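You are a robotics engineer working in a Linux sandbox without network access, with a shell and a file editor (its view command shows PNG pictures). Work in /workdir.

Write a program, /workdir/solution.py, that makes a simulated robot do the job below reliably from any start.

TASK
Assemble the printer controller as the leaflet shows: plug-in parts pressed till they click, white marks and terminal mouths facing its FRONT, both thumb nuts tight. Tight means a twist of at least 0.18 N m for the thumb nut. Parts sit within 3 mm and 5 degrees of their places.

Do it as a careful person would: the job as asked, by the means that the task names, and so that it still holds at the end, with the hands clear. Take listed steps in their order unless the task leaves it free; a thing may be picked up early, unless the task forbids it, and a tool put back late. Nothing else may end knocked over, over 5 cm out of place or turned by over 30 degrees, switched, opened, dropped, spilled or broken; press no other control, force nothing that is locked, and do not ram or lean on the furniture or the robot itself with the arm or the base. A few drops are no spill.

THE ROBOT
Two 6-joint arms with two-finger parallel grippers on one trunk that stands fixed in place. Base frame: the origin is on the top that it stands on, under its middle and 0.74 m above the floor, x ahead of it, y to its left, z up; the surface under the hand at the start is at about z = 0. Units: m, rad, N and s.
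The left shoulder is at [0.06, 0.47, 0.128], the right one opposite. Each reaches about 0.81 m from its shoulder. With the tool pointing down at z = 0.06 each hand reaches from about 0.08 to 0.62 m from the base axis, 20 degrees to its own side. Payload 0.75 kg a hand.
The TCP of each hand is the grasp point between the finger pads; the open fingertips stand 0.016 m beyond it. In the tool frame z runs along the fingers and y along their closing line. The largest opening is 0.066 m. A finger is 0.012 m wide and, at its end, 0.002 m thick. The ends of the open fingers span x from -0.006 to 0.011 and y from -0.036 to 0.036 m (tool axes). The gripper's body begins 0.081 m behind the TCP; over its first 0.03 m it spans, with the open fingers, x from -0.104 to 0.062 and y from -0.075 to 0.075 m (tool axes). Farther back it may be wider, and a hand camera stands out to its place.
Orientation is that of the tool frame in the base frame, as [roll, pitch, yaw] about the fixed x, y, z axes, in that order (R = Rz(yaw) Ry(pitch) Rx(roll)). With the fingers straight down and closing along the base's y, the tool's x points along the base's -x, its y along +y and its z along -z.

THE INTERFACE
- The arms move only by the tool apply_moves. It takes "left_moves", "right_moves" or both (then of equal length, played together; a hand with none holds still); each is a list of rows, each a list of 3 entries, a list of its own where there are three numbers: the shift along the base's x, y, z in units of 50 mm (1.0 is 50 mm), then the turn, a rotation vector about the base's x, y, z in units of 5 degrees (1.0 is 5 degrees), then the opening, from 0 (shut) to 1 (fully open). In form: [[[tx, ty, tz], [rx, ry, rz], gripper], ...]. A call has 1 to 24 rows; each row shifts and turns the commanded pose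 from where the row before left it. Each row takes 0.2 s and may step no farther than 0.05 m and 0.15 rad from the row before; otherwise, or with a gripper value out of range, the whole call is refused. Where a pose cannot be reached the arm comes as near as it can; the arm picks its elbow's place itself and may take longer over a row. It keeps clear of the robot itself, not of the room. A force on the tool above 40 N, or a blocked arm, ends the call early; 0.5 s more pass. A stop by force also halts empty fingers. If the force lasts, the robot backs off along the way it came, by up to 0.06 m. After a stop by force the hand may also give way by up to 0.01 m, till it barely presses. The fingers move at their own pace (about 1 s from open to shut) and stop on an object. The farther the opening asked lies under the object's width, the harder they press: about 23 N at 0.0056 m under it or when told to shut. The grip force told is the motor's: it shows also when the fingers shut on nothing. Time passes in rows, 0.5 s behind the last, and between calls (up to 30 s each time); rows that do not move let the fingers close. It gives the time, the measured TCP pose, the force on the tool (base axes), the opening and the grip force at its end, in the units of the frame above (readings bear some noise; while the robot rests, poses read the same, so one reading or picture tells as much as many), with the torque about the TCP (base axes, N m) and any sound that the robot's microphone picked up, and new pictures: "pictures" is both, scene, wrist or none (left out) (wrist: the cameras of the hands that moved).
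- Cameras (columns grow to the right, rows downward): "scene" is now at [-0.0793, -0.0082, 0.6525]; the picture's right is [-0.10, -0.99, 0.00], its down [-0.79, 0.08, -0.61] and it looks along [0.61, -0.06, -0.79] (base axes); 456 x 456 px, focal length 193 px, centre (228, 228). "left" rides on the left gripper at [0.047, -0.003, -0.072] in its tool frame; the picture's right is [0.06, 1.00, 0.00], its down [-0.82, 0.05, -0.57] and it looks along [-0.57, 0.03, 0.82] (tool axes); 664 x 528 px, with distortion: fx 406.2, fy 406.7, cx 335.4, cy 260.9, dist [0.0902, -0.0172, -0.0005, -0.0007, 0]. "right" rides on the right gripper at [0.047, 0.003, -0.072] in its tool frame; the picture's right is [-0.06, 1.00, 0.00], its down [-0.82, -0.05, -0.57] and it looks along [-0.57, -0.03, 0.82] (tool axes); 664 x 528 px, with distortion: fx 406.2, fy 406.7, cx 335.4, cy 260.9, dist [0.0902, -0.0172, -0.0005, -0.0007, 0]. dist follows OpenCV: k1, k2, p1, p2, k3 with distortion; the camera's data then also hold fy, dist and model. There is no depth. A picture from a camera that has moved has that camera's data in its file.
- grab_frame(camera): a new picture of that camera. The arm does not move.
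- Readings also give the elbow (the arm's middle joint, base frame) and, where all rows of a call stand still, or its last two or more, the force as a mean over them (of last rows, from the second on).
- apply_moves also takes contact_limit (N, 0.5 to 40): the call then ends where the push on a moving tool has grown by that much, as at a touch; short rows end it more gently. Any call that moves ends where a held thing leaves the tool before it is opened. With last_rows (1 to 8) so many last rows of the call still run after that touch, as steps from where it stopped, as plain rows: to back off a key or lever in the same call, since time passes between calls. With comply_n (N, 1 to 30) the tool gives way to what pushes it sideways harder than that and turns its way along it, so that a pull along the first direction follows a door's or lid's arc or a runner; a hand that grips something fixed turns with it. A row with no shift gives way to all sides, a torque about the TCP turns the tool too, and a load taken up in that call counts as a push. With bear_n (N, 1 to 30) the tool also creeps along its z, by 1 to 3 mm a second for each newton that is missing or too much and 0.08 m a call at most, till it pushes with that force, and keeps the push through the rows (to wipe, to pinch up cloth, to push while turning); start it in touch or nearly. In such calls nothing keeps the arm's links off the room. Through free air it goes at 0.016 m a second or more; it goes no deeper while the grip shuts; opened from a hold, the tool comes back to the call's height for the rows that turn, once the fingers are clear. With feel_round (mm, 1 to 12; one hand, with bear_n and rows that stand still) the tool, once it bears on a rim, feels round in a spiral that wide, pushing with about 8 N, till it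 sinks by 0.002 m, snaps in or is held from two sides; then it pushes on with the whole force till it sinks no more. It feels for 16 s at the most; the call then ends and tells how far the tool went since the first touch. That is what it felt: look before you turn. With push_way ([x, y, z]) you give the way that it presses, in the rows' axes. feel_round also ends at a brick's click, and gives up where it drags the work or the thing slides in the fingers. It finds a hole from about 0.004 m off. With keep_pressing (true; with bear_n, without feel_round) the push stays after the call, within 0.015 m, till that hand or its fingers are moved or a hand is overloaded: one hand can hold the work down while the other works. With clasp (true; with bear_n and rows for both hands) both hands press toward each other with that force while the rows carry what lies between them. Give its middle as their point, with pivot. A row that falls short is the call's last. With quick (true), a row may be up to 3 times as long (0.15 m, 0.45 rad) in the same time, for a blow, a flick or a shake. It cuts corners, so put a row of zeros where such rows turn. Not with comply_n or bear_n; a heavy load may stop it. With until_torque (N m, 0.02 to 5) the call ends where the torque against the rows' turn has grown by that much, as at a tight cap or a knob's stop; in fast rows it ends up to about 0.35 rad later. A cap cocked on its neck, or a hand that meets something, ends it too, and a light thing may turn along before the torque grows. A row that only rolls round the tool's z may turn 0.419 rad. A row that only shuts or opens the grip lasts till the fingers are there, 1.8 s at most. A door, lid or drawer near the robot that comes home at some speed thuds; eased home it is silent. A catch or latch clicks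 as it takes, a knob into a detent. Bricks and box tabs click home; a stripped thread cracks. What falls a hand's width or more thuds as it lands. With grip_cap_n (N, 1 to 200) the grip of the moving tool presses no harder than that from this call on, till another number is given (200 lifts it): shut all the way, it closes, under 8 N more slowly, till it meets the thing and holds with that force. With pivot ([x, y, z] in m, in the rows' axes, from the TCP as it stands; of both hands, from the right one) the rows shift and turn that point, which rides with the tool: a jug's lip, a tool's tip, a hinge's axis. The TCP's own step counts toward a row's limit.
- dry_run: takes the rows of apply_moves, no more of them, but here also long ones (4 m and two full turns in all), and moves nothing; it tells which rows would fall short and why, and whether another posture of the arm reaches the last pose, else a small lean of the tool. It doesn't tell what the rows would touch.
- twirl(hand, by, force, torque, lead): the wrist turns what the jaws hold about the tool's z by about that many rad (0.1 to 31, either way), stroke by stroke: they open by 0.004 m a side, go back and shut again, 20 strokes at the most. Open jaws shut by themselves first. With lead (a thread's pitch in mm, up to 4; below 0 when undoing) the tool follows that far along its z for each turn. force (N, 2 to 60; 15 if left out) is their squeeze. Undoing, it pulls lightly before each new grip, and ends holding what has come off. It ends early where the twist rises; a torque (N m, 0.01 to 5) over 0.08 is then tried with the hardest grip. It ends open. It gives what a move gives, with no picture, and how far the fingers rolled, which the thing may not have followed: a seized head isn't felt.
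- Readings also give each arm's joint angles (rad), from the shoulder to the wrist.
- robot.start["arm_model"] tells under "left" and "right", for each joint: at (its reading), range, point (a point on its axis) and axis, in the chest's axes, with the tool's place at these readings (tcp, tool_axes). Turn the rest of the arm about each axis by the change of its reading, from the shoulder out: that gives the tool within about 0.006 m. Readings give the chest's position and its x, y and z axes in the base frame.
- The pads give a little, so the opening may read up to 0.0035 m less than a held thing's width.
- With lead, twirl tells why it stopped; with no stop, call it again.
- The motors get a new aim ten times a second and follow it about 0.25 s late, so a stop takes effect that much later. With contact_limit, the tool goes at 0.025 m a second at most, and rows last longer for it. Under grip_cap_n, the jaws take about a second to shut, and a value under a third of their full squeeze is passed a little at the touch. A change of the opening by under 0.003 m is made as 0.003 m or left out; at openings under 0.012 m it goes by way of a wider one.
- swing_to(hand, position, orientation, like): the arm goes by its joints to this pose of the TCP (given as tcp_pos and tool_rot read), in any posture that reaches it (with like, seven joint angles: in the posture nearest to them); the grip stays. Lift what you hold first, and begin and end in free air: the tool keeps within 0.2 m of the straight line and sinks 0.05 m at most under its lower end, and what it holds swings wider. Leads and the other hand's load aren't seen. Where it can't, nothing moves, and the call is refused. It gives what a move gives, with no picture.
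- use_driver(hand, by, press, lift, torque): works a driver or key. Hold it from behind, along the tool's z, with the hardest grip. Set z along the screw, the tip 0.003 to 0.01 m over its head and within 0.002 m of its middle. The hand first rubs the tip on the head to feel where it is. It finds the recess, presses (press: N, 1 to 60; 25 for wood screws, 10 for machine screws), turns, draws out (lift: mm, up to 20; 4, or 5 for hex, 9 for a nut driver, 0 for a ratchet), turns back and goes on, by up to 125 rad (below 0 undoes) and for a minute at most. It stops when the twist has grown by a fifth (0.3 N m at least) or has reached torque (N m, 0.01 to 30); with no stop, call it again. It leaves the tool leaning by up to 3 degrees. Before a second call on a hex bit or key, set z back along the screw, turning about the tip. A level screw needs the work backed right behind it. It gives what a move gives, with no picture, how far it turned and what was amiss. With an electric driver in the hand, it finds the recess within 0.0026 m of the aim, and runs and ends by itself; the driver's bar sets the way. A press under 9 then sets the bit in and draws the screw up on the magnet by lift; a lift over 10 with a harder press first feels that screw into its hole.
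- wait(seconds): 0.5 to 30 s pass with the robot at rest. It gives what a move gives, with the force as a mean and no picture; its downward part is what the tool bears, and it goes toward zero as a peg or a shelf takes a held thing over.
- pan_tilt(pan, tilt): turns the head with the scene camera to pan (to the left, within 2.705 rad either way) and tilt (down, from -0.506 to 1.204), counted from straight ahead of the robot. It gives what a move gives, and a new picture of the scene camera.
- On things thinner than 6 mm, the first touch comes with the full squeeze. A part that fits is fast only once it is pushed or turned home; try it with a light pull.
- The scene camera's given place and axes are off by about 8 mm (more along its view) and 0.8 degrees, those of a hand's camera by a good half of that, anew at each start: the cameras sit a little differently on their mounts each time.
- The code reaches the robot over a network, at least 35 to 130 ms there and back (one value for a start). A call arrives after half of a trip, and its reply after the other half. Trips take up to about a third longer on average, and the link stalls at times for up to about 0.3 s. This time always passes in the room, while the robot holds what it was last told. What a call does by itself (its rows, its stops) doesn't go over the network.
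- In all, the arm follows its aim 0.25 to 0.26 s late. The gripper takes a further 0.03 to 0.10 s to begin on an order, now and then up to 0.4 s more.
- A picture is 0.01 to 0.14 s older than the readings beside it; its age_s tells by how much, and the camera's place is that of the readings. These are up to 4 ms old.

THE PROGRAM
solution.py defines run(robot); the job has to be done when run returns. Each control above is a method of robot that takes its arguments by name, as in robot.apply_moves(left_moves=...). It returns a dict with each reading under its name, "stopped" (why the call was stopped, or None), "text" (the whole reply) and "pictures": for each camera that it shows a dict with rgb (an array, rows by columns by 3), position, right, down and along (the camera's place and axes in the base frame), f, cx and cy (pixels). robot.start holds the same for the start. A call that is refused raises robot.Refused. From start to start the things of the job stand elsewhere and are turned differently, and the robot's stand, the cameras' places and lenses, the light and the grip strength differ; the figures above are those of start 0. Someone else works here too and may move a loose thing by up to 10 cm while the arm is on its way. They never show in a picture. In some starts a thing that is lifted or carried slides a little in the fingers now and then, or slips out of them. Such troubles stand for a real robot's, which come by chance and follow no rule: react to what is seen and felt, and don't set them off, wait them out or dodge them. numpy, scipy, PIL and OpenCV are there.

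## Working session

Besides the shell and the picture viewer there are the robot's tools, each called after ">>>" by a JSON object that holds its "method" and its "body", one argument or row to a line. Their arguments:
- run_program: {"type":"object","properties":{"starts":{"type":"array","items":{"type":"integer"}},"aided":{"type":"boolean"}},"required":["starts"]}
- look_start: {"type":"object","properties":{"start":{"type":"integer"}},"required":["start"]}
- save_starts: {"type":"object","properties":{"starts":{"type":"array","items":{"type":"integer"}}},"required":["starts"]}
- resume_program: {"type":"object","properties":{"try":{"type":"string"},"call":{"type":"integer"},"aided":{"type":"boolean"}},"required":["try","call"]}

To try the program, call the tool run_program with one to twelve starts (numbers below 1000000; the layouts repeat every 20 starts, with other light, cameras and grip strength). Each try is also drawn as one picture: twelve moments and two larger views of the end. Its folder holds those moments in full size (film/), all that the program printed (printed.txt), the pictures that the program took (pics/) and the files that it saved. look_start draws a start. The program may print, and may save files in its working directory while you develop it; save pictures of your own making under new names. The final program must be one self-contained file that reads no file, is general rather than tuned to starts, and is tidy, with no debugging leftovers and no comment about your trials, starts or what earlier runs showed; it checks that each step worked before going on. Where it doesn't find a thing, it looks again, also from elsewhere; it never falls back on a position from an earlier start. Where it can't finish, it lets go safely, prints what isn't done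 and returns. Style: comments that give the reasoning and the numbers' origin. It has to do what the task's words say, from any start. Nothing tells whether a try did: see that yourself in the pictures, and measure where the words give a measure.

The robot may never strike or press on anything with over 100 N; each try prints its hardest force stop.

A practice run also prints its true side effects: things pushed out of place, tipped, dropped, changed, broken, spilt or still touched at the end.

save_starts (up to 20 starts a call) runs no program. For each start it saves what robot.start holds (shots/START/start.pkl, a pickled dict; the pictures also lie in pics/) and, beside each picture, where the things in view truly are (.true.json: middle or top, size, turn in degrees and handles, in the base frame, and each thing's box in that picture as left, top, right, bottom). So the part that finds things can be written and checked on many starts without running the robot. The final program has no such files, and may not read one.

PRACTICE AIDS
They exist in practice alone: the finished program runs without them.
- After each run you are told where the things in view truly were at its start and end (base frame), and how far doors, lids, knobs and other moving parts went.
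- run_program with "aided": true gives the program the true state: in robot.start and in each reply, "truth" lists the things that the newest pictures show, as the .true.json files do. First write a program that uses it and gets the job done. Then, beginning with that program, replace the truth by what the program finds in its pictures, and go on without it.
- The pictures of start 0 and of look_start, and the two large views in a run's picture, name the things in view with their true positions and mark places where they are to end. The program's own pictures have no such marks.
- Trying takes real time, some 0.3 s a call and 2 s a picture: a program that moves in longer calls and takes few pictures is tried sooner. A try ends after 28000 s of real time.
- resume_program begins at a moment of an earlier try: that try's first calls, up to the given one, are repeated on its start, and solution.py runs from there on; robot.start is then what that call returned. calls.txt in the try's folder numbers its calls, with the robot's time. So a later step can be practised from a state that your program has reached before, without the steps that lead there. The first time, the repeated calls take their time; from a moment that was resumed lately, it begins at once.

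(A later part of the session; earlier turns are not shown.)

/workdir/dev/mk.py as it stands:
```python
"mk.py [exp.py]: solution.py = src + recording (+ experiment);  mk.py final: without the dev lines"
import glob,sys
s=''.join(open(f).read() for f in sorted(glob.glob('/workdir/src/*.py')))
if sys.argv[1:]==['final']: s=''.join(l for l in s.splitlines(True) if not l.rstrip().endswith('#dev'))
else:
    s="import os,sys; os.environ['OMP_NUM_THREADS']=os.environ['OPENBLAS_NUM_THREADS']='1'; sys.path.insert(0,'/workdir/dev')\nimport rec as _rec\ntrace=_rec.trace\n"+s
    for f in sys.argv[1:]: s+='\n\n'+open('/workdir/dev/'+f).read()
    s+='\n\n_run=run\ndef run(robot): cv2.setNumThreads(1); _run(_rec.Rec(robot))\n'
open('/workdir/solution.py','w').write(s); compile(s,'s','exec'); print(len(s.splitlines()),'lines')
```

```bash
cd /workdir/dev; python mk.py final; python lint.py | grep -v "unused local"; wc /workdir/solution.py; cp -r /workdir/src /workdir/src_049; cp /workdir/solution.py final_049.py; grep -n "truth\|#dev\|open(" /workdir/solution.py | head
```

```text
2712 lines
  2712  18548 141091 /workdir/solution.py
1920:        # Each round starts closer to the truth. A picture that is still off is searched afresh.
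```

```bash
cd /workdir; ls runs | tail -8; cat runs/048_start312/printed.txt | tail -40; tail -60 runs/048_start312/calls.txt | cut -c1-220
```

```text
047_start410
047_start413
047_start415
047_start416
047_start418
047_start419
048_start312
048_start352
the right arm was stopped: stopped in row 2 (right hand): the force on the tool passed its limit at 43 N (the readings are from after the stop); the commanded pose is now the measured one
it is unclear how the terminal block sits in the fingers
put away
40 95.4 s apply_moves
41 99.3 s apply_moves
42 100.0 s apply_moves
43 103.0 s apply_moves
44 103.8 s apply_moves
45 125.7 s wait
46 128.8 s apply_moves
47 129.6 s apply_moves
48 133.8 s apply_moves
49 137.8 s apply_moves
50 138.5 s apply_moves
51 141.3 s apply_moves
52 142.1 s apply_moves
53 148.4 s apply_moves
54 150.4 s apply_moves
55 151.2 s apply_moves
56 152.8 s apply_moves
57 154.2 s apply_moves
58 155.3 s apply_moves
59 156.3 s apply_moves
60 157.3 s apply_moves
61 159.7 s apply_moves
62 162.0 s apply_moves
63 162.8 s apply_moves
64 166.0 s apply_moves
65 168.9 s apply_moves
66 169.7 s apply_moves
67 173.1 s apply_moves
68 173.9 s apply_moves
69 179.6 s apply_moves
70 183.4 s apply_moves
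71 186.9 s apply_moves
72 187.7 s apply_moves
73 189.3 s apply_moves
74 190.7 s apply_moves
75 192.1 s apply_moves
76 193.0 s apply_moves
77 194.0 s apply_moves
78 195.0 s apply_moves
79 195.9 s apply_moves
80 196.9 s apply_moves
81 197.8 s apply_moves
82 199.9 s apply_moves
83 202.3 s apply_moves
84 203.1 s apply_moves
85 207.8 s apply_moves
86 212.1 s apply_moves
87 212.9 s apply_moves
88 214.5 s apply_moves
89 215.3 s apply_moves
90 217.1 s apply_moves
91 219.0 s apply_moves
92 220.6 s apply_moves
93 221.6 s apply_moves
94 222.5 s apply_moves
95 223.5 s apply_moves
96 224.4 s apply_moves
97 225.3 s apply_moves
98 226.9 s apply_moves
99 228.5 s apply_moves
```

>>> {"method": "run_program", "body": {
  "starts": [500,503,506,508,509,510,512,513,516,519]
}}

```text
start 500: the program ran to its end; ended at 4987 s after 2468 calls; force stops 1, the hardest at 40 N; side effects: none; picture: runs/049_start500/film.png
truly, at the start (base frame, m): controller chassis middle [0.402, -0.023, 0.042], turned -84.0 degrees; main board middle [0.278, 0.2, 0.031], turned -90.0 degrees; bridge pillar middle [0.475, -0.21, 0.026], turned -94.0 degrees; bridge pillar middle [0.329, -0.163, 0.026], turned 176.0 degrees; fan bridge middle [0.425, 0.2, 0.027], turned -90.0 degrees; motor driver middle [0.4, -0.249, 0.02], turned 33.0 degrees; motor driver middle [0.366, -0.165, 0.02], turned 71.0 degrees; motor driver middle [0.37, -0.297, 0.022], turned -90.0 degrees; motor driver middle [0.297, -0.415, 0.02], turned 73.0 degrees; motor driver middle [0.322, -0.288, 0.021], turned -130.0 degrees; network module middle [0.305, -0.225, 0.021], turned -90.0 degrees; flat fuse middle [0.487, -0.336, 0.012], turned 27.0 degrees; flat fuse middle [0.466, -0.276, 0.012], turned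 138.0 degrees; terminal block middle [0.138, -0.182, 0.007], turned 163.0 degrees; terminal block middle [0.128, -0.32, 0.007], turned -104.0 degrees; terminal block middle [0.236, -0.292, 0.016], turned 83.0 degrees
truly, at the end (base frame, m): controller chassis middle [0.403, -0.026, 0.042], turned -85.0 degrees; main board middle [0.403, -0.027, 0.035], turned -85.0 degrees; bridge pillar middle [0.437, 0.061, 0.042], turned -121.0 degrees; fan bridge middle [0.444, -0.023, 0.067], turned -85.0 degrees; motor driver middle [0.449, -0.077, 0.036], turned -86.0 degrees; network module middle [0.395, 0.039, 0.036], turned -85.0 degrees; terminal block middle [0.363, -0.084, 0.037], turned -85.0 degrees; terminal block middle [0.354, 0.024, 0.037], turned -85.0 degrees; terminal block middle [0.36, -0.048, 0.037], turned -85.0 degrees; terminal block middle [0.357, -0.012, 0.037], turned -85.0 degrees; thumb nut middle [0.436, 0.061, 0.07], turned -71.0 degrees; thumb nut middle [0.45, -0.106, 0.07], turned 53.0 degrees
motor driver: the motor driver is not where it was
network module: the chassis is not where it was
fan bridge: the left arm was stopped: stopped in row 7 (left hand): the held thing left the tool; the commanded pose is now the measured one
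thumb nut: no thumb nut is to be found
The controller is assembled.

start 503: the program ran to its end; ended at 3522 s after 1789 calls; force stops 0; side effects: none; picture: runs/049_start503/film.png
truly, at the start (base frame, m): controller chassis middle [0.349, 0.0, 0.042], turned -90.0 degrees; main board middle [0.282, 0.25, 0.031], turned -90.0 degrees; bridge pillar middle [0.414, -0.164, 0.026], turned 178.0 degrees; bridge pillar middle [0.345, -0.139, 0.026], turned 136.0 degrees; fan bridge middle [0.429, 0.25, 0.027], turned -90.0 degrees; motor driver middle [0.396, -0.21, 0.021], turned -178.0 degrees; motor driver middle [0.332, -0.322, 0.02], turned 69.0 degrees; motor driver middle [0.407, -0.31, 0.02], turned 14.0 degrees; motor driver middle [0.489, -0.347, 0.02], turned -144.0 degrees; network module middle [0.309, -0.175, 0.021], turned -90.0 degrees; flat fuse middle [0.299, -0.281, 0.012], turned -56.0 degrees; flat fuse middle [0.339, -0.248, 0.012], turned 35.0 degrees; terminal block middle [0.219, -0.361, 0.016], turned -44.0 degrees; terminal block middle [0.155, -0.282, 0.007], turned -18.0 degrees; terminal block middle [0.256, -0.334, 0.016], turned -76.0 degrees; thumb nut middle [0.444, -0.265, 0.017], turned -90.0 degrees
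truly, at the end (base frame, m): controller chassis middle [0.345, 0.007, 0.042], turned -89.0 degrees; main board middle [0.345, 0.007, 0.035], turned -89.0 degrees; fan bridge middle [0.384, 0.008, 0.067], turned -89.0 degrees; network module middle [0.342, 0.073, 0.035], turned -88.0 degrees; thumb nut middle [0.384, 0.092, 0.07], turned -31.0 degrees; thumb nut middle [0.387, -0.076, 0.07], turned -11.0 degrees
terminal block: the terminal block is not where it was
fan bridge: the left arm was stopped: stopped in row 6 (left hand): the held thing left the tool; the commanded pose is now the measured one
The controller is assembled.

start 506: the program ran to its end; ended at 3244 s after 1671 calls; force stops 1, the hardest at 40 N; side effects: none; picture: runs/049_start506/film.png
truly, at the start (base frame, m): controller chassis middle [0.345, 0.0, 0.042], turned -90.0 degrees; main board middle [0.278, 0.25, 0.031], turned -90.0 degrees; bridge pillar middle [0.479, 0.113, 0.026], turned -99.0 degrees; bridge pillar middle [0.342, -0.13, 0.026], turned 153.0 degrees; fan bridge middle [0.425, 0.25, 0.027], turned -90.0 degrees; motor driver middle [0.478, -0.189, 0.02], turned -155.0 degrees; motor driver middle [0.458, -0.012, 0.02], turned -126.0 degrees; motor driver middle [0.521, -0.27, 0.01], turned 156.0 degrees; motor driver middle [0.394, -0.319, 0.02], turned -118.0 degrees; motor driver middle [0.374, -0.367, 0.02], turned 56.0 degrees; network module middle [0.482, -0.101, 0.018], turned 165.0 degrees; flat fuse middle [0.332, -0.224, 0.012], turned -36.0 degrees; terminal block middle [0.108, -0.118, 0.007], turned 92.0 degrees; terminal block middle [0.066, -0.272, 0.007], turned 0.0 degrees; terminal block middle [0.168, -0.273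, 0.011], turned -59.0 degrees; terminal block middle [0.203, -0.385, 0.007], turned -58.0 degrees
truly, at the end (base frame, m): controller chassis middle [0.346, 0.003, 0.042], turned -91.0 degrees; main board middle [0.346, 0.003, 0.035], turned -91.0 degrees; fan bridge middle [0.386, 0.001, 0.067], turned -91.0 degrees; network module middle [0.345, 0.069, 0.035], turned -91.0 degrees; terminal block middle [0.302, -0.015, 0.037], turned -91.0 degrees; terminal block middle [0.303, 0.057, 0.037], turned -91.0 degrees; terminal block middle [0.301, -0.051, 0.037], turned -91.0 degrees; terminal block middle [0.302, 0.021, 0.037], turned -91.0 degrees; thumb nut middle [0.388, 0.086, 0.07], turned 60.0 degrees; thumb nut middle [0.385, -0.082, 0.07], turned -154.0 degrees
motor driver: the motor driver cannot be seated as it is held
thumb nut: the fingers do not come clear of the fan bridge
The controller is assembled.

start 508: the program ran to its end; ended at 3513 s after 1753 calls; force stops 0; side effects: none; picture: runs/049_start508/film.png
truly, at the start (base frame, m): controller chassis middle [0.345, 0.05, 0.042], turned -90.0 degrees; main board middle [0.278, 0.3, 0.031], turned -90.0 degrees; bridge pillar middle [0.478, 0.065, 0.026], turned 85.0 degrees; bridge pillar middle [0.33, -0.135, 0.026], turned 7.0 degrees; fan bridge middle [0.425, 0.3, 0.027], turned -90.0 degrees; motor driver middle [0.44, -0.125, 0.02], turned -22.0 degrees; motor driver middle [0.344, -0.093, 0.02], turned -177.0 degrees; motor driver middle [0.305, -0.174, 0.02], turned -44.0 degrees; motor driver middle [0.331, -0.266, 0.02], turned -14.0 degrees; motor driver middle [0.518, -0.227, 0.01], turned -25.0 degrees; network module middle [0.449, -0.065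, 0.018], turned -146.0 degrees; flat fuse middle [0.289, -0.34, 0.003], turned -110.0 degrees; flat fuse middle [0.483, -0.285, 0.012], turned -84.0 degrees; terminal block middle [0.203, -0.283, 0.016], turned 0.0 degrees; terminal block middle [0.181, -0.204, 0.011], turned -127.0 degrees; terminal block middle [0.064, -0.231, 0.007], turned -168.0 degrees
truly, at the end (base frame, m): controller chassis middle [0.344, 0.052, 0.042], turned -89.0 degrees; main board middle [0.344, 0.051, 0.035], turned -89.0 degrees; fan bridge middle [0.384, 0.051, 0.067], turned -89.0 degrees; network module middle [0.341, 0.117, 0.035], turned -89.0 degrees; terminal block middle [0.299, 0.104, 0.037], turned -89.0 degrees; thumb nut middle [0.385, -0.032, 0.07], turned 62.0 degrees; thumb nut middle [0.383, 0.136, 0.07], turned -29.0 degrees
The controller is assembled.

start 509: the program ran to its end; ended at 3334 s after 1692 calls; force stops 0; side effects: none; picture: runs/049_start509/film.png
truly, at the start (base frame, m): controller chassis middle [0.345, 0.0, 0.042], turned -90.0 degrees; main board middle [0.278, 0.25, 0.031], turned -90.0 degrees; bridge pillar middle [0.472, 0.122, 0.026], turned 94.0 degrees; bridge pillar middle [0.486, -0.048, 0.026], turned 138.0 degrees; fan bridge middle [0.425, 0.25, 0.027], turned -90.0 degrees; motor driver middle [0.346, -0.143, 0.021], turned 149.0 degrees; motor driver middle [0.336, -0.216, 0.02], turned 176.0 degrees; motor driver middle [0.355, -0.363, 0.02], turned -103.0 degrees; motor driver middle [0.433, -0.355, 0.02], turned -160.0 degrees; motor driver middle [0.512, -0.324, 0.013], turned -63.0 degrees; network module middle [0.295, -0.138, 0.018], turned -113.0 degrees; flat fuse middle [0.315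, -0.273, 0.012], turned 119.0 degrees; flat fuse middle [0.395, -0.373, 0.01], turned -90.0 degrees; terminal block middle [0.236, -0.132, 0.016], turned 132.0 degrees; terminal block middle [0.204, -0.288, 0.016], turned 87.0 degrees; terminal block middle [0.065, -0.271, 0.007], turned -61.0 degrees
truly, at the end (base frame, m): controller chassis middle [0.345, 0.002, 0.042], turned -91.0 degrees; main board middle [0.345, 0.002, 0.035], turned -91.0 degrees; bridge pillar middle [0.383, -0.083, 0.042], turned 89.0 degrees; bridge pillar middle [0.387, 0.085, 0.042], turned -146.0 degrees; fan bridge middle [0.386, 0.001, 0.067], turned -91.0 degrees; motor driver middle [0.387, 0.001, 0.036], turned -91.0 degrees; motor driver middle [0.388, 0.054, 0.038], turned -91.0 degrees; motor driver middle [0.386, -0.026, 0.037], turned -92.0 degrees; motor driver middle [0.387, 0.028, 0.037], turned -91.0 degrees; motor driver middle [0.386, -0.053, 0.037], turned -91.0 degrees; network module middle [0.344, 0.068, 0.035], turned -91.0 degrees; flat fuse middle [0.342, -0.044, 0.036], turned -90.0 degrees; flat fuse middle [0.342, -0.072, 0.036], turned -92.0 degrees; terminal block middle [0.301, 0.02, 0.037], turned -91.0 degrees; terminal block middle [0.3, -0.016, 0.037], turned -91.0 degrees; terminal block middle [0.302, 0.056, 0.037], turned -91.0 degrees
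thumb nut: the thumb nut does not go in
The controller is assembled.

start 510: the program ran to its end; ended at 3282 s after 1614 calls; force stops 0; side effects: none; picture: runs/049_start510/film.png
truly, at the start (base frame, m): controller chassis middle [0.345, 0.0, 0.042], turned -90.0 degrees; main board middle [0.278, 0.25, 0.031], turned -90.0 degrees; bridge pillar middle [0.506, 0.091, 0.016], turned -98.0 degrees; bridge pillar middle [0.295, -0.195, 0.026], turned 105.0 degrees; fan bridge middle [0.425, 0.25, 0.027], turned -90.0 degrees; motor driver middle [0.321, -0.151, 0.021], turned -169.0 degrees; motor driver middle [0.454, -0.158, 0.022], turned -116.0 degrees; motor driver middle [0.294, -0.343, 0.02], turned -21.0 degrees; motor driver middle [0.348, -0.326, 0.021], turned 0.0 degrees; motor driver middle [0.476, -0.369, 0.02], turned 20.0 degrees; network module middle [0.476, -0.218, 0.018], turned -178.0 degrees; flat fuse middle [0.303, -0.272, 0.012], turned -115.0 degrees; flat fuse middle [0.367, -0.37, 0.012], turned -88.0 degrees; terminal block middle [0.251, -0.131, 0.016], turned 69.0 degrees; terminal block middle [0.218, -0.356, 0.016], turned -107.0 degrees; terminal block middle [0.149, -0.246, 0.007], turned -137.0 degrees
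truly, at the end (base frame, m): controller chassis middle [0.345, 0.003, 0.042], turned -92.0 degrees; main board middle [0.344, 0.003, 0.035], turned -92.0 degrees; fan bridge middle [0.385, 0.002, 0.067], turned -92.0 degrees; motor driver middle [0.388, 0.055, 0.037], turned -91.0 degrees; network module middle [0.344, 0.069, 0.035], turned -91.0 degrees; terminal block middle [0.3, -0.014, 0.037], turned -92.0 degrees; terminal block middle [0.301, 0.022, 0.037], turned -92.0 degrees; terminal block middle [0.302, 0.058, 0.037], turned -92.0 degrees; thumb nut middle [0.382, -0.082, 0.07], turned 168.0 degrees; thumb nut middle [0.388, 0.086, 0.07], turned 0.0 degrees
blue fuse: the blue fuse is not in its seat
The controller is assembled.

start 512: the program ran to its end; ended at 2842 s after 1484 calls; force stops 0; side effects: none; picture: runs/049_start512/film.png
truly, at the start (base frame, m): controller chassis middle [0.295, 0.0, 0.042], turned -90.0 degrees; main board middle [0.228, 0.25, 0.031], turned -90.0 degrees; bridge pillar middle [0.428, -0.168, 0.026], turned -72.0 degrees; bridge pillar middle [0.321, -0.136, 0.026], turned 137.0 degrees; fan bridge middle [0.375, 0.25, 0.027], turned -90.0 degrees; motor driver middle [0.423, -0.118, 0.02], turned -157.0 degrees; motor driver middle [0.396, -0.044, 0.02], turned -98.0 degrees; motor driver middle [0.433, -0.33, 0.02], turned -19.0 degrees; motor driver middle [0.239, -0.147, 0.02], turned 163.0 degrees; motor driver middle [0.416, -0.385, 0.011], turned -19.0 degrees; network module middle [0.412, -0.006, 0.018], turned 99.0 degrees; flat fuse middle [0.29, -0.324, 0.012], turned -23.0 degrees; flat fuse middle [0.338, -0.368, 0.012], turned -105.0 degrees; terminal block middle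 [0.069, -0.124, 0.007], turned 9.0 degrees; terminal block middle [0.151, -0.384, 0.007], turned 131.0 degrees; terminal block middle [-0.013, -0.291, 0.007], turned -116.0 degrees
truly, at the end (base frame, m): controller chassis middle [0.295, 0.005, 0.042], turned -90.0 degrees; main board middle [0.294, 0.004, 0.035], turned -90.0 degrees; bridge pillar middle [0.335, 0.088, 0.042], turned 77.0 degrees; fan bridge middle [0.334, 0.005, 0.067], turned -90.0 degrees; network module middle [0.292, 0.07, 0.035], turned -90.0 degrees; terminal block middle [0.25, 0.022, 0.037], turned -90.0 degrees; terminal block middle [0.25, 0.058, 0.037], turned -90.0 degrees; terminal block middle [0.25, -0.014, 0.037], turned -90.0 degrees; terminal block middle [0.25, -0.05, 0.037], turned -90.0 degrees; thumb nut middle [0.335, 0.088, 0.07], turned -30.0 degrees; thumb nut middle [0.334, -0.08, 0.07], turned -88.0 degrees
terminal block: the terminal block is not where it was
The controller is assembled.

start 513: the program ran to its end; ended at 3052 s after 1540 calls; force stops 2, the hardest at 40 N; side effects: none; picture: runs/049_start513/film.png
truly, at the start (base frame, m): controller chassis middle [0.358, -0.008, 0.042], turned 79.0 degrees; main board middle [0.228, 0.25, 0.031], turned -90.0 degrees; bridge pillar middle [0.39, -0.16, 0.026], turned -90.0 degrees; bridge pillar middle [0.398, -0.205, 0.026], turned -36.0 degrees; fan bridge middle [0.375, 0.25, 0.027], turned -90.0 degrees; motor driver middle [0.355, -0.162, 0.02], turned -88.0 degrees; motor driver middle [0.425, -0.162, 0.02], turned 169.0 degrees; motor driver middle [0.278, -0.316, 0.02], turned -109.0 degrees; motor driver middle [0.32, -0.293, 0.022], turned -90.0 degrees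; motor driver middle [0.391, -0.368, 0.02], turned 161.0 degrees; network module middle [0.278, -0.172, 0.019], turned 1.0 degrees; flat fuse middle [0.353, -0.383, 0.003], turned 58.0 degrees; terminal block middle [0.146, -0.157, 0.016], turned 89.0 degrees; terminal block middle [0.177, -0.336, 0.016], turned -137.0 degrees; terminal block middle [0.092, -0.215, 0.007], turned 159.0 degrees; terminal block middle [0.019, -0.324, 0.007], turned 171.0 degrees
truly, at the end (base frame, m): controller chassis middle [0.358, -0.009, 0.042], turned 79.0 degrees; main board middle [0.358, -0.009, 0.035], turned 79.0 degrees; bridge pillar middle [0.335, 0.081, 0.042], turned 47.0 degrees; fan bridge middle [0.319, -0.002, 0.067], turned -101.0 degrees; motor driver middle [0.306, -0.053, 0.037], turned 79.0 degrees; network module middle [0.347, -0.074, 0.035], turned 78.0 degrees; flat fuse middle [0.369, 0.036, 0.036], turned -101.0 degrees; flat fuse middle [0.374, 0.064, 0.036], turned 79.0 degrees; terminal block middle [0.411, 0.036, 0.037], turned 79.0 degrees; terminal block middle [0.39, -0.07, 0.037], turned 79.0 degrees; terminal block middle [0.397, -0.035, 0.037], turned 79.0 degrees; thumb nut middle [0.335, 0.081, 0.07], turned -43.0 degrees; thumb nut middle [0.302, -0.084, 0.07], turned 21.0 degrees
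The controller is assembled.

start 516: the program ran to its end; ended at 3295 s after 1618 calls; force stops 0; side effects: none; picture: runs/049_start516/film.png
truly, at the start (base frame, m): controller chassis middle [0.345, 0.0, 0.042], turned -90.0 degrees; main board middle [0.278, 0.25, 0.031], turned -90.0 degrees; bridge pillar middle [0.478, -0.095, 0.026], turned 142.0 degrees; bridge pillar middle [0.507, -0.009, 0.013], turned -49.0 degrees; fan bridge middle [0.425, 0.25, 0.027], turned -90.0 degrees; motor driver middle [0.467, 0.042, 0.02], turned 75.0 degrees; motor driver middle [0.337, -0.181, 0.02], turned 20.0 degrees; motor driver middle [0.316, -0.275, 0.02], turned 111.0 degrees; motor driver middle [0.505, -0.28, 0.013], turned -74.0 degrees; motor driver middle [0.37, -0.339, 0.022], turned -90.0 degrees; network module middle [0.477, -0.159, 0.018], turned 52.0 degrees; flat fuse middle [0.321, -0.381, 0.003], turned -161.0 degrees; flat fuse middle [0.293, -0.23, 0.012], turned -161.0 degrees; terminal block middle [0.199, -0.194, 0.016], turned -179.0 degrees; terminal block middle [0.247, -0.389, 0.007], turned 161.0 degrees; terminal block middle [0.239, -0.339, 0.016], turned 138.0 degrees
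truly, at the end (base frame, m): controller chassis middle [0.343, 0.002, 0.042], turned -91.0 degrees; main board middle [0.342, 0.002, 0.035], turned -91.0 degrees; fan bridge middle [0.384, 0.001, 0.067], turned -91.0 degrees; motor driver middle [0.385, 0.055, 0.037], turned -90.0 degrees; motor driver middle [0.384, -0.026, 0.037], turned -90.0 degrees; motor driver middle [0.385, 0.028, 0.037], turned -92.0 degrees; motor driver middle [0.384, -0.053, 0.037], turned -91.0 degrees; motor driver middle [0.384, 0.001, 0.037], turned -90.0 degrees; network module middle [0.341, 0.068, 0.035], turned -91.0 degrees; terminal block middle [0.299, 0.02, 0.037], turned -91.0 degrees; terminal block middle [0.299, 0.056, 0.037], turned -91.0 degrees; terminal block middle [0.298, -0.016, 0.037], turned -91.0 degrees; terminal block middle [0.298, -0.052, 0.037], turned -91.0 degrees; thumb nut middle [0.384, 0.086, 0.07], turned -166.0 degrees; thumb nut middle [0.382, -0.082, 0.07], turned 158.0 degrees
network module: the chassis is not where it was
The controller is assembled.

start 519: the program ran to its end; ended at 3509 s after 1784 calls; force stops 1, the hardest at 40 N; side effects: none; picture: runs/049_start519/film.png
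truly, at the start (base frame, m): controller chassis middle [0.357, 0.004, 0.042], turned -90.0 degrees; main board middle [0.278, 0.25, 0.031], turned -90.0 degrees; bridge pillar middle [0.314, -0.131, 0.026], turned -158.0 degrees; bridge pillar middle [0.459, -0.055, 0.026], turned -172.0 degrees; fan bridge middle [0.425, 0.25, 0.027], turned -90.0 degrees; motor driver middle [0.454, -0.202, 0.021], turned -13.0 degrees; motor driver middle [0.315, -0.196, 0.021], turned 90.0 degrees; motor driver middle [0.521, -0.341, 0.01], turned 24.0 degrees; motor driver middle [0.482, -0.267, 0.02], turned -147.0 degrees; motor driver middle [0.294, -0.358, 0.02], turned -173.0 degrees; network module middle [0.467, 0.071, 0.018], turned 166.0 degrees; flat fuse middle [0.339, -0.29, 0.012], turned 122.0 degrees; flat fuse middle [0.28, -0.207, 0.012], turned 15.0 degrees; terminal block middle [0.206, -0.137, 0.016], turned 59.0 degrees; terminal block middle [0.253, -0.293, 0.016], turned -1.0 degrees; terminal block middle [0.154, -0.342, 0.007], turned -43.0 degrees
truly, at the end (base frame, m): controller chassis middle [0.354, 0.005, 0.042], turned -91.0 degrees; main board middle [0.355, 0.005, 0.035], turned -92.0 degrees; fan bridge middle [0.394, 0.004, 0.067], turned -92.0 degrees; network module middle [0.354, 0.071, 0.036], turned -91.0 degrees; thumb nut middle [0.392, -0.08, 0.07], turned -153.0 degrees; thumb nut middle [0.396, 0.088, 0.07], turned 96.0 degrees
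motor driver: the motor driver cannot be seated as it is held
red fuse: the red fuse cannot be seated as it is held
The controller is assembled.
```

View /workdir/runs/049_start513/film.png

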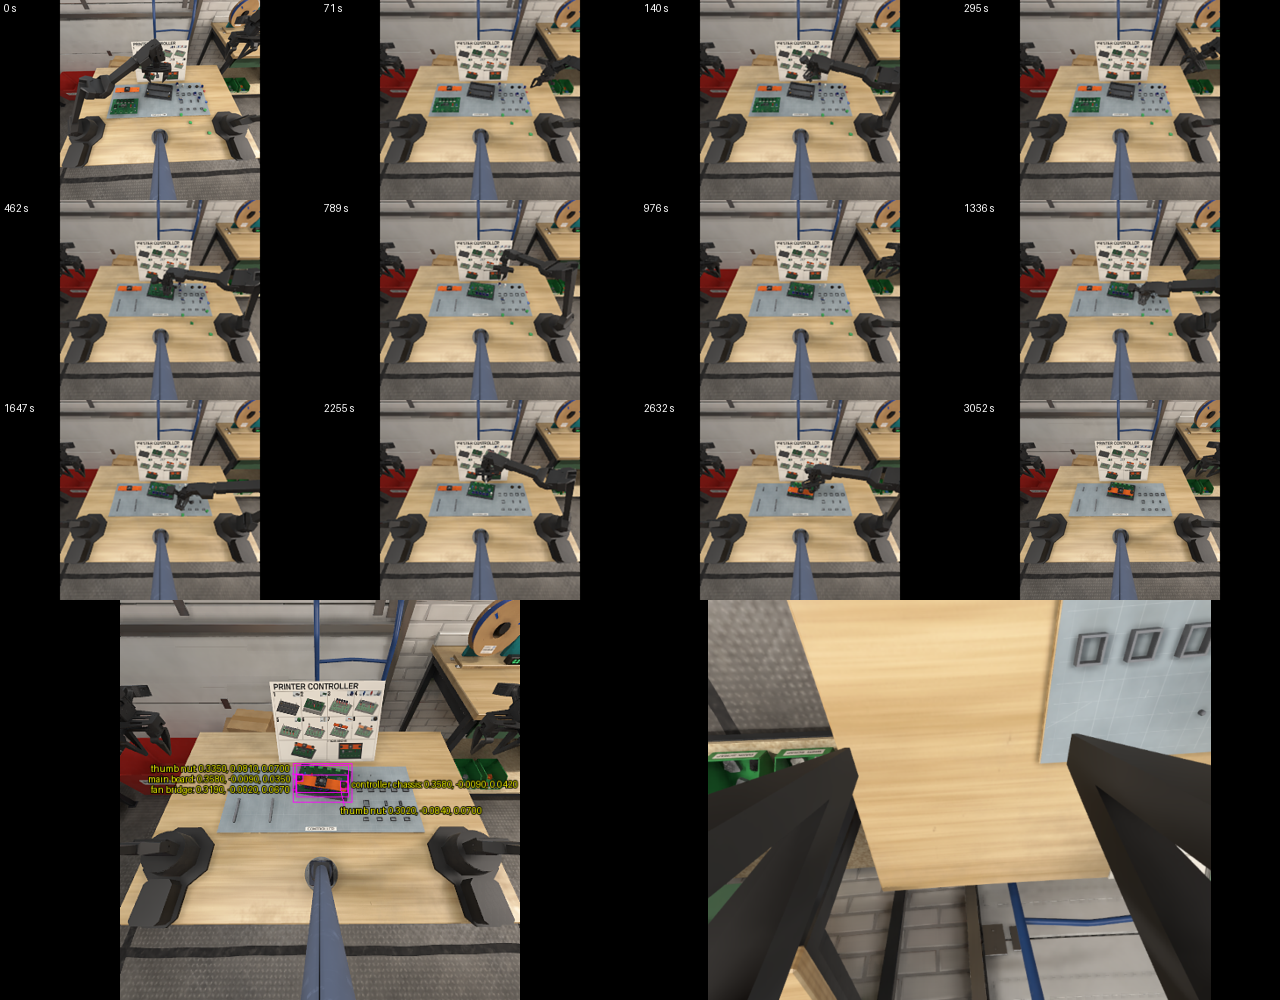

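```bash
cd /workdir; ls runs/049_start513 runs/049_start513/film; ls runs/049_start513/pics | wc -l; grep -n -i "symmetr\|either way\|half a turn\|half turn" src/*.py | cut -c1-200 | head -20; grep -n -i "click" src/*.py | cut -c1-200
```

```text
runs/049_start513:
calls.txt
film
film.png
pics
printed.txt
solution.py

runs/049_start513/film:
00_0s.png
01_71s.png
02_140s.png
03_295s.png
04_462s.png
05_789s.png
06_976s.png
07_1336s.png
08_1647s.png
09_2255s.png
10_2632s.png
11_3052s.png
602
src/e_overview.py:41:    """Rough poses of the large things from the head camera, or None; half turns are left open."""
src/a_math.py:8:fingers, and felt into its seat. Plugs are pressed till they click, the thumb nuts are turned till
src/h_arm.py:59:        self.snaps += any(line.startswith("heard") and ("snap" in line or "click" in line) for line in reply["text"].splitlines())
```

```bash
cd /workdir; grep -n -i "bridge" src/c_models.py src/i_parts.py | cut -c1-220; grep -n "snaps" src/*.py | cut -c1-220; ls runs/049_start513/pics | tail -24
```

```text
src/c_models.py:14:       # The rails on which the main board and the fan bridge lie.
src/c_models.py:50:BRIDGE = ([block(0, 0, 192, 44, 0, 4, RED), block(0, 0, 40, 40, 4, 16, DARK), rod(0, 0, 13.5, 4, 16.05, GREY)]
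src/c_models.py:52:LANDMARKS = {"kit": Solid(KIT, 2.5), "chassis": Solid(CHASSIS, 2.5), "board": Solid(BOARD, 2), "bridge": Solid(BRIDGE, 1.5)}
src/i_parts.py:88:FAN_BRIDGE = Kind("fan bridge", BRIDGE, 1, (), [(0, 0, 12)], solid=LANDMARKS["bridge"])
src/i_parts.py:92:HIGHEST_FLOOR = .066    # that a part can fall on: the mounted bridge
src/i_parts.py:138:            if pieces is BOARD or pieces is BRIDGE:     # their plates hide what was listed before them
src/i_parts.py:168:        groups = [(pieces[pieces is BRIDGE:], range(HIDDEN) if pieces is LEAFLET else (DARK, WHITE, GREY, BRASS))] + [
src/h_arm.py:51:        self.opening, self.load, self.snaps = self.OPEN, np.zeros((0, 3)), 0
src/h_arm.py:59:        self.snaps += any(line.startswith("heard") and ("snap" in line or "click" in line) for line in reply["text"].splitlines())
src/m_job.py:53:        return any(arm.snaps for arm in self.arms.values())
src/m_job.py:279:        if (move.offset[2] > inside or seat.kind in FUSES) and not arm.snaps and seat.kind is not MAIN_BOARD:
src/m_job.py:286:            if seat.kind in PLUGS and not arm.snaps and move.offset[2] < touch - 6.2 * MM:
src/m_job.py:289:            return arm.snaps or -1.5 * MM < move.offset[2] < inside and norm(move.offset[:2]) < 5.5 * MM
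src/m_job.py:304:        """Press a plug till it snaps home; at most 25 N are needed, and the robot stops at 40 N.
src/m_job.py:310:        if arm.snaps or angle(arm.tool[:3, 2], -Z) > PRESSING_LEAN + 3 * DEG:
src/m_job.py:317:            if not arm.snaps and -2 * CATCH < move.offset[2] < CATCH + MM and norm(move.offset[:2]) < 8 * MM:
src/m_job.py:332:                if kind not in PLUGS or arm.snaps or move.offset[2] < CATCH + 2 * MM:
src/m_job.py:511:            self.left.snaps = self.right.snaps = 0
955_right.json
955_right.png
958_right.json
958_right.png
960_right.json
960_right.png
965_right.json
965_right.png
976_right.json
976_right.png
978_right.json
978_right.png
981_right.json
981_right.png
983_right.json
983_right.png
985_right.json
985_right.png
988_right.json
988_right.png
994_right.json
994_right.png
997_right.json
997_right.png
```

```bash
cd /workdir; cat dev/w1.py; ls dev/pics | head -50; ls shots | head -60 | tr '\n' ' '
```

```text
"w1.py run cam from count step: tile plain pictures"
from lib import *
fs=sorted(glob.glob('/workdir/runs/%s/pics/*_%s.png'%(sys.argv[1],sys.argv[2])),key=lambda f:int(os.path.basename(f).split('_')[0]))
fs=[f for f in fs if int(os.path.basename(f).split('_')[0])>=int(sys.argv[3])][::int(sys.argv[5]) if len(sys.argv)>5 else 1][:int(sys.argv[4])]
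ims=[]
for f in fs:
    im=cv2.resize(cv2.imread(f)[:,:,::-1],None,fx=.6,fy=.6,interpolation=cv2.INTER_AREA); cv2.putText(im,os.path.basename(f)[:-4],(3,14),0,.5,(255,255,0),1); ims.append(im)
save('a',tile(ims,4))
0 1 10 11 12 13 14 15 16 17 18 19 2 3 301 302 304 305 307 311 312 314 317 319 4 5 6 7 8 9 ls: cannot access 'dev/pics': No such file or directory
```

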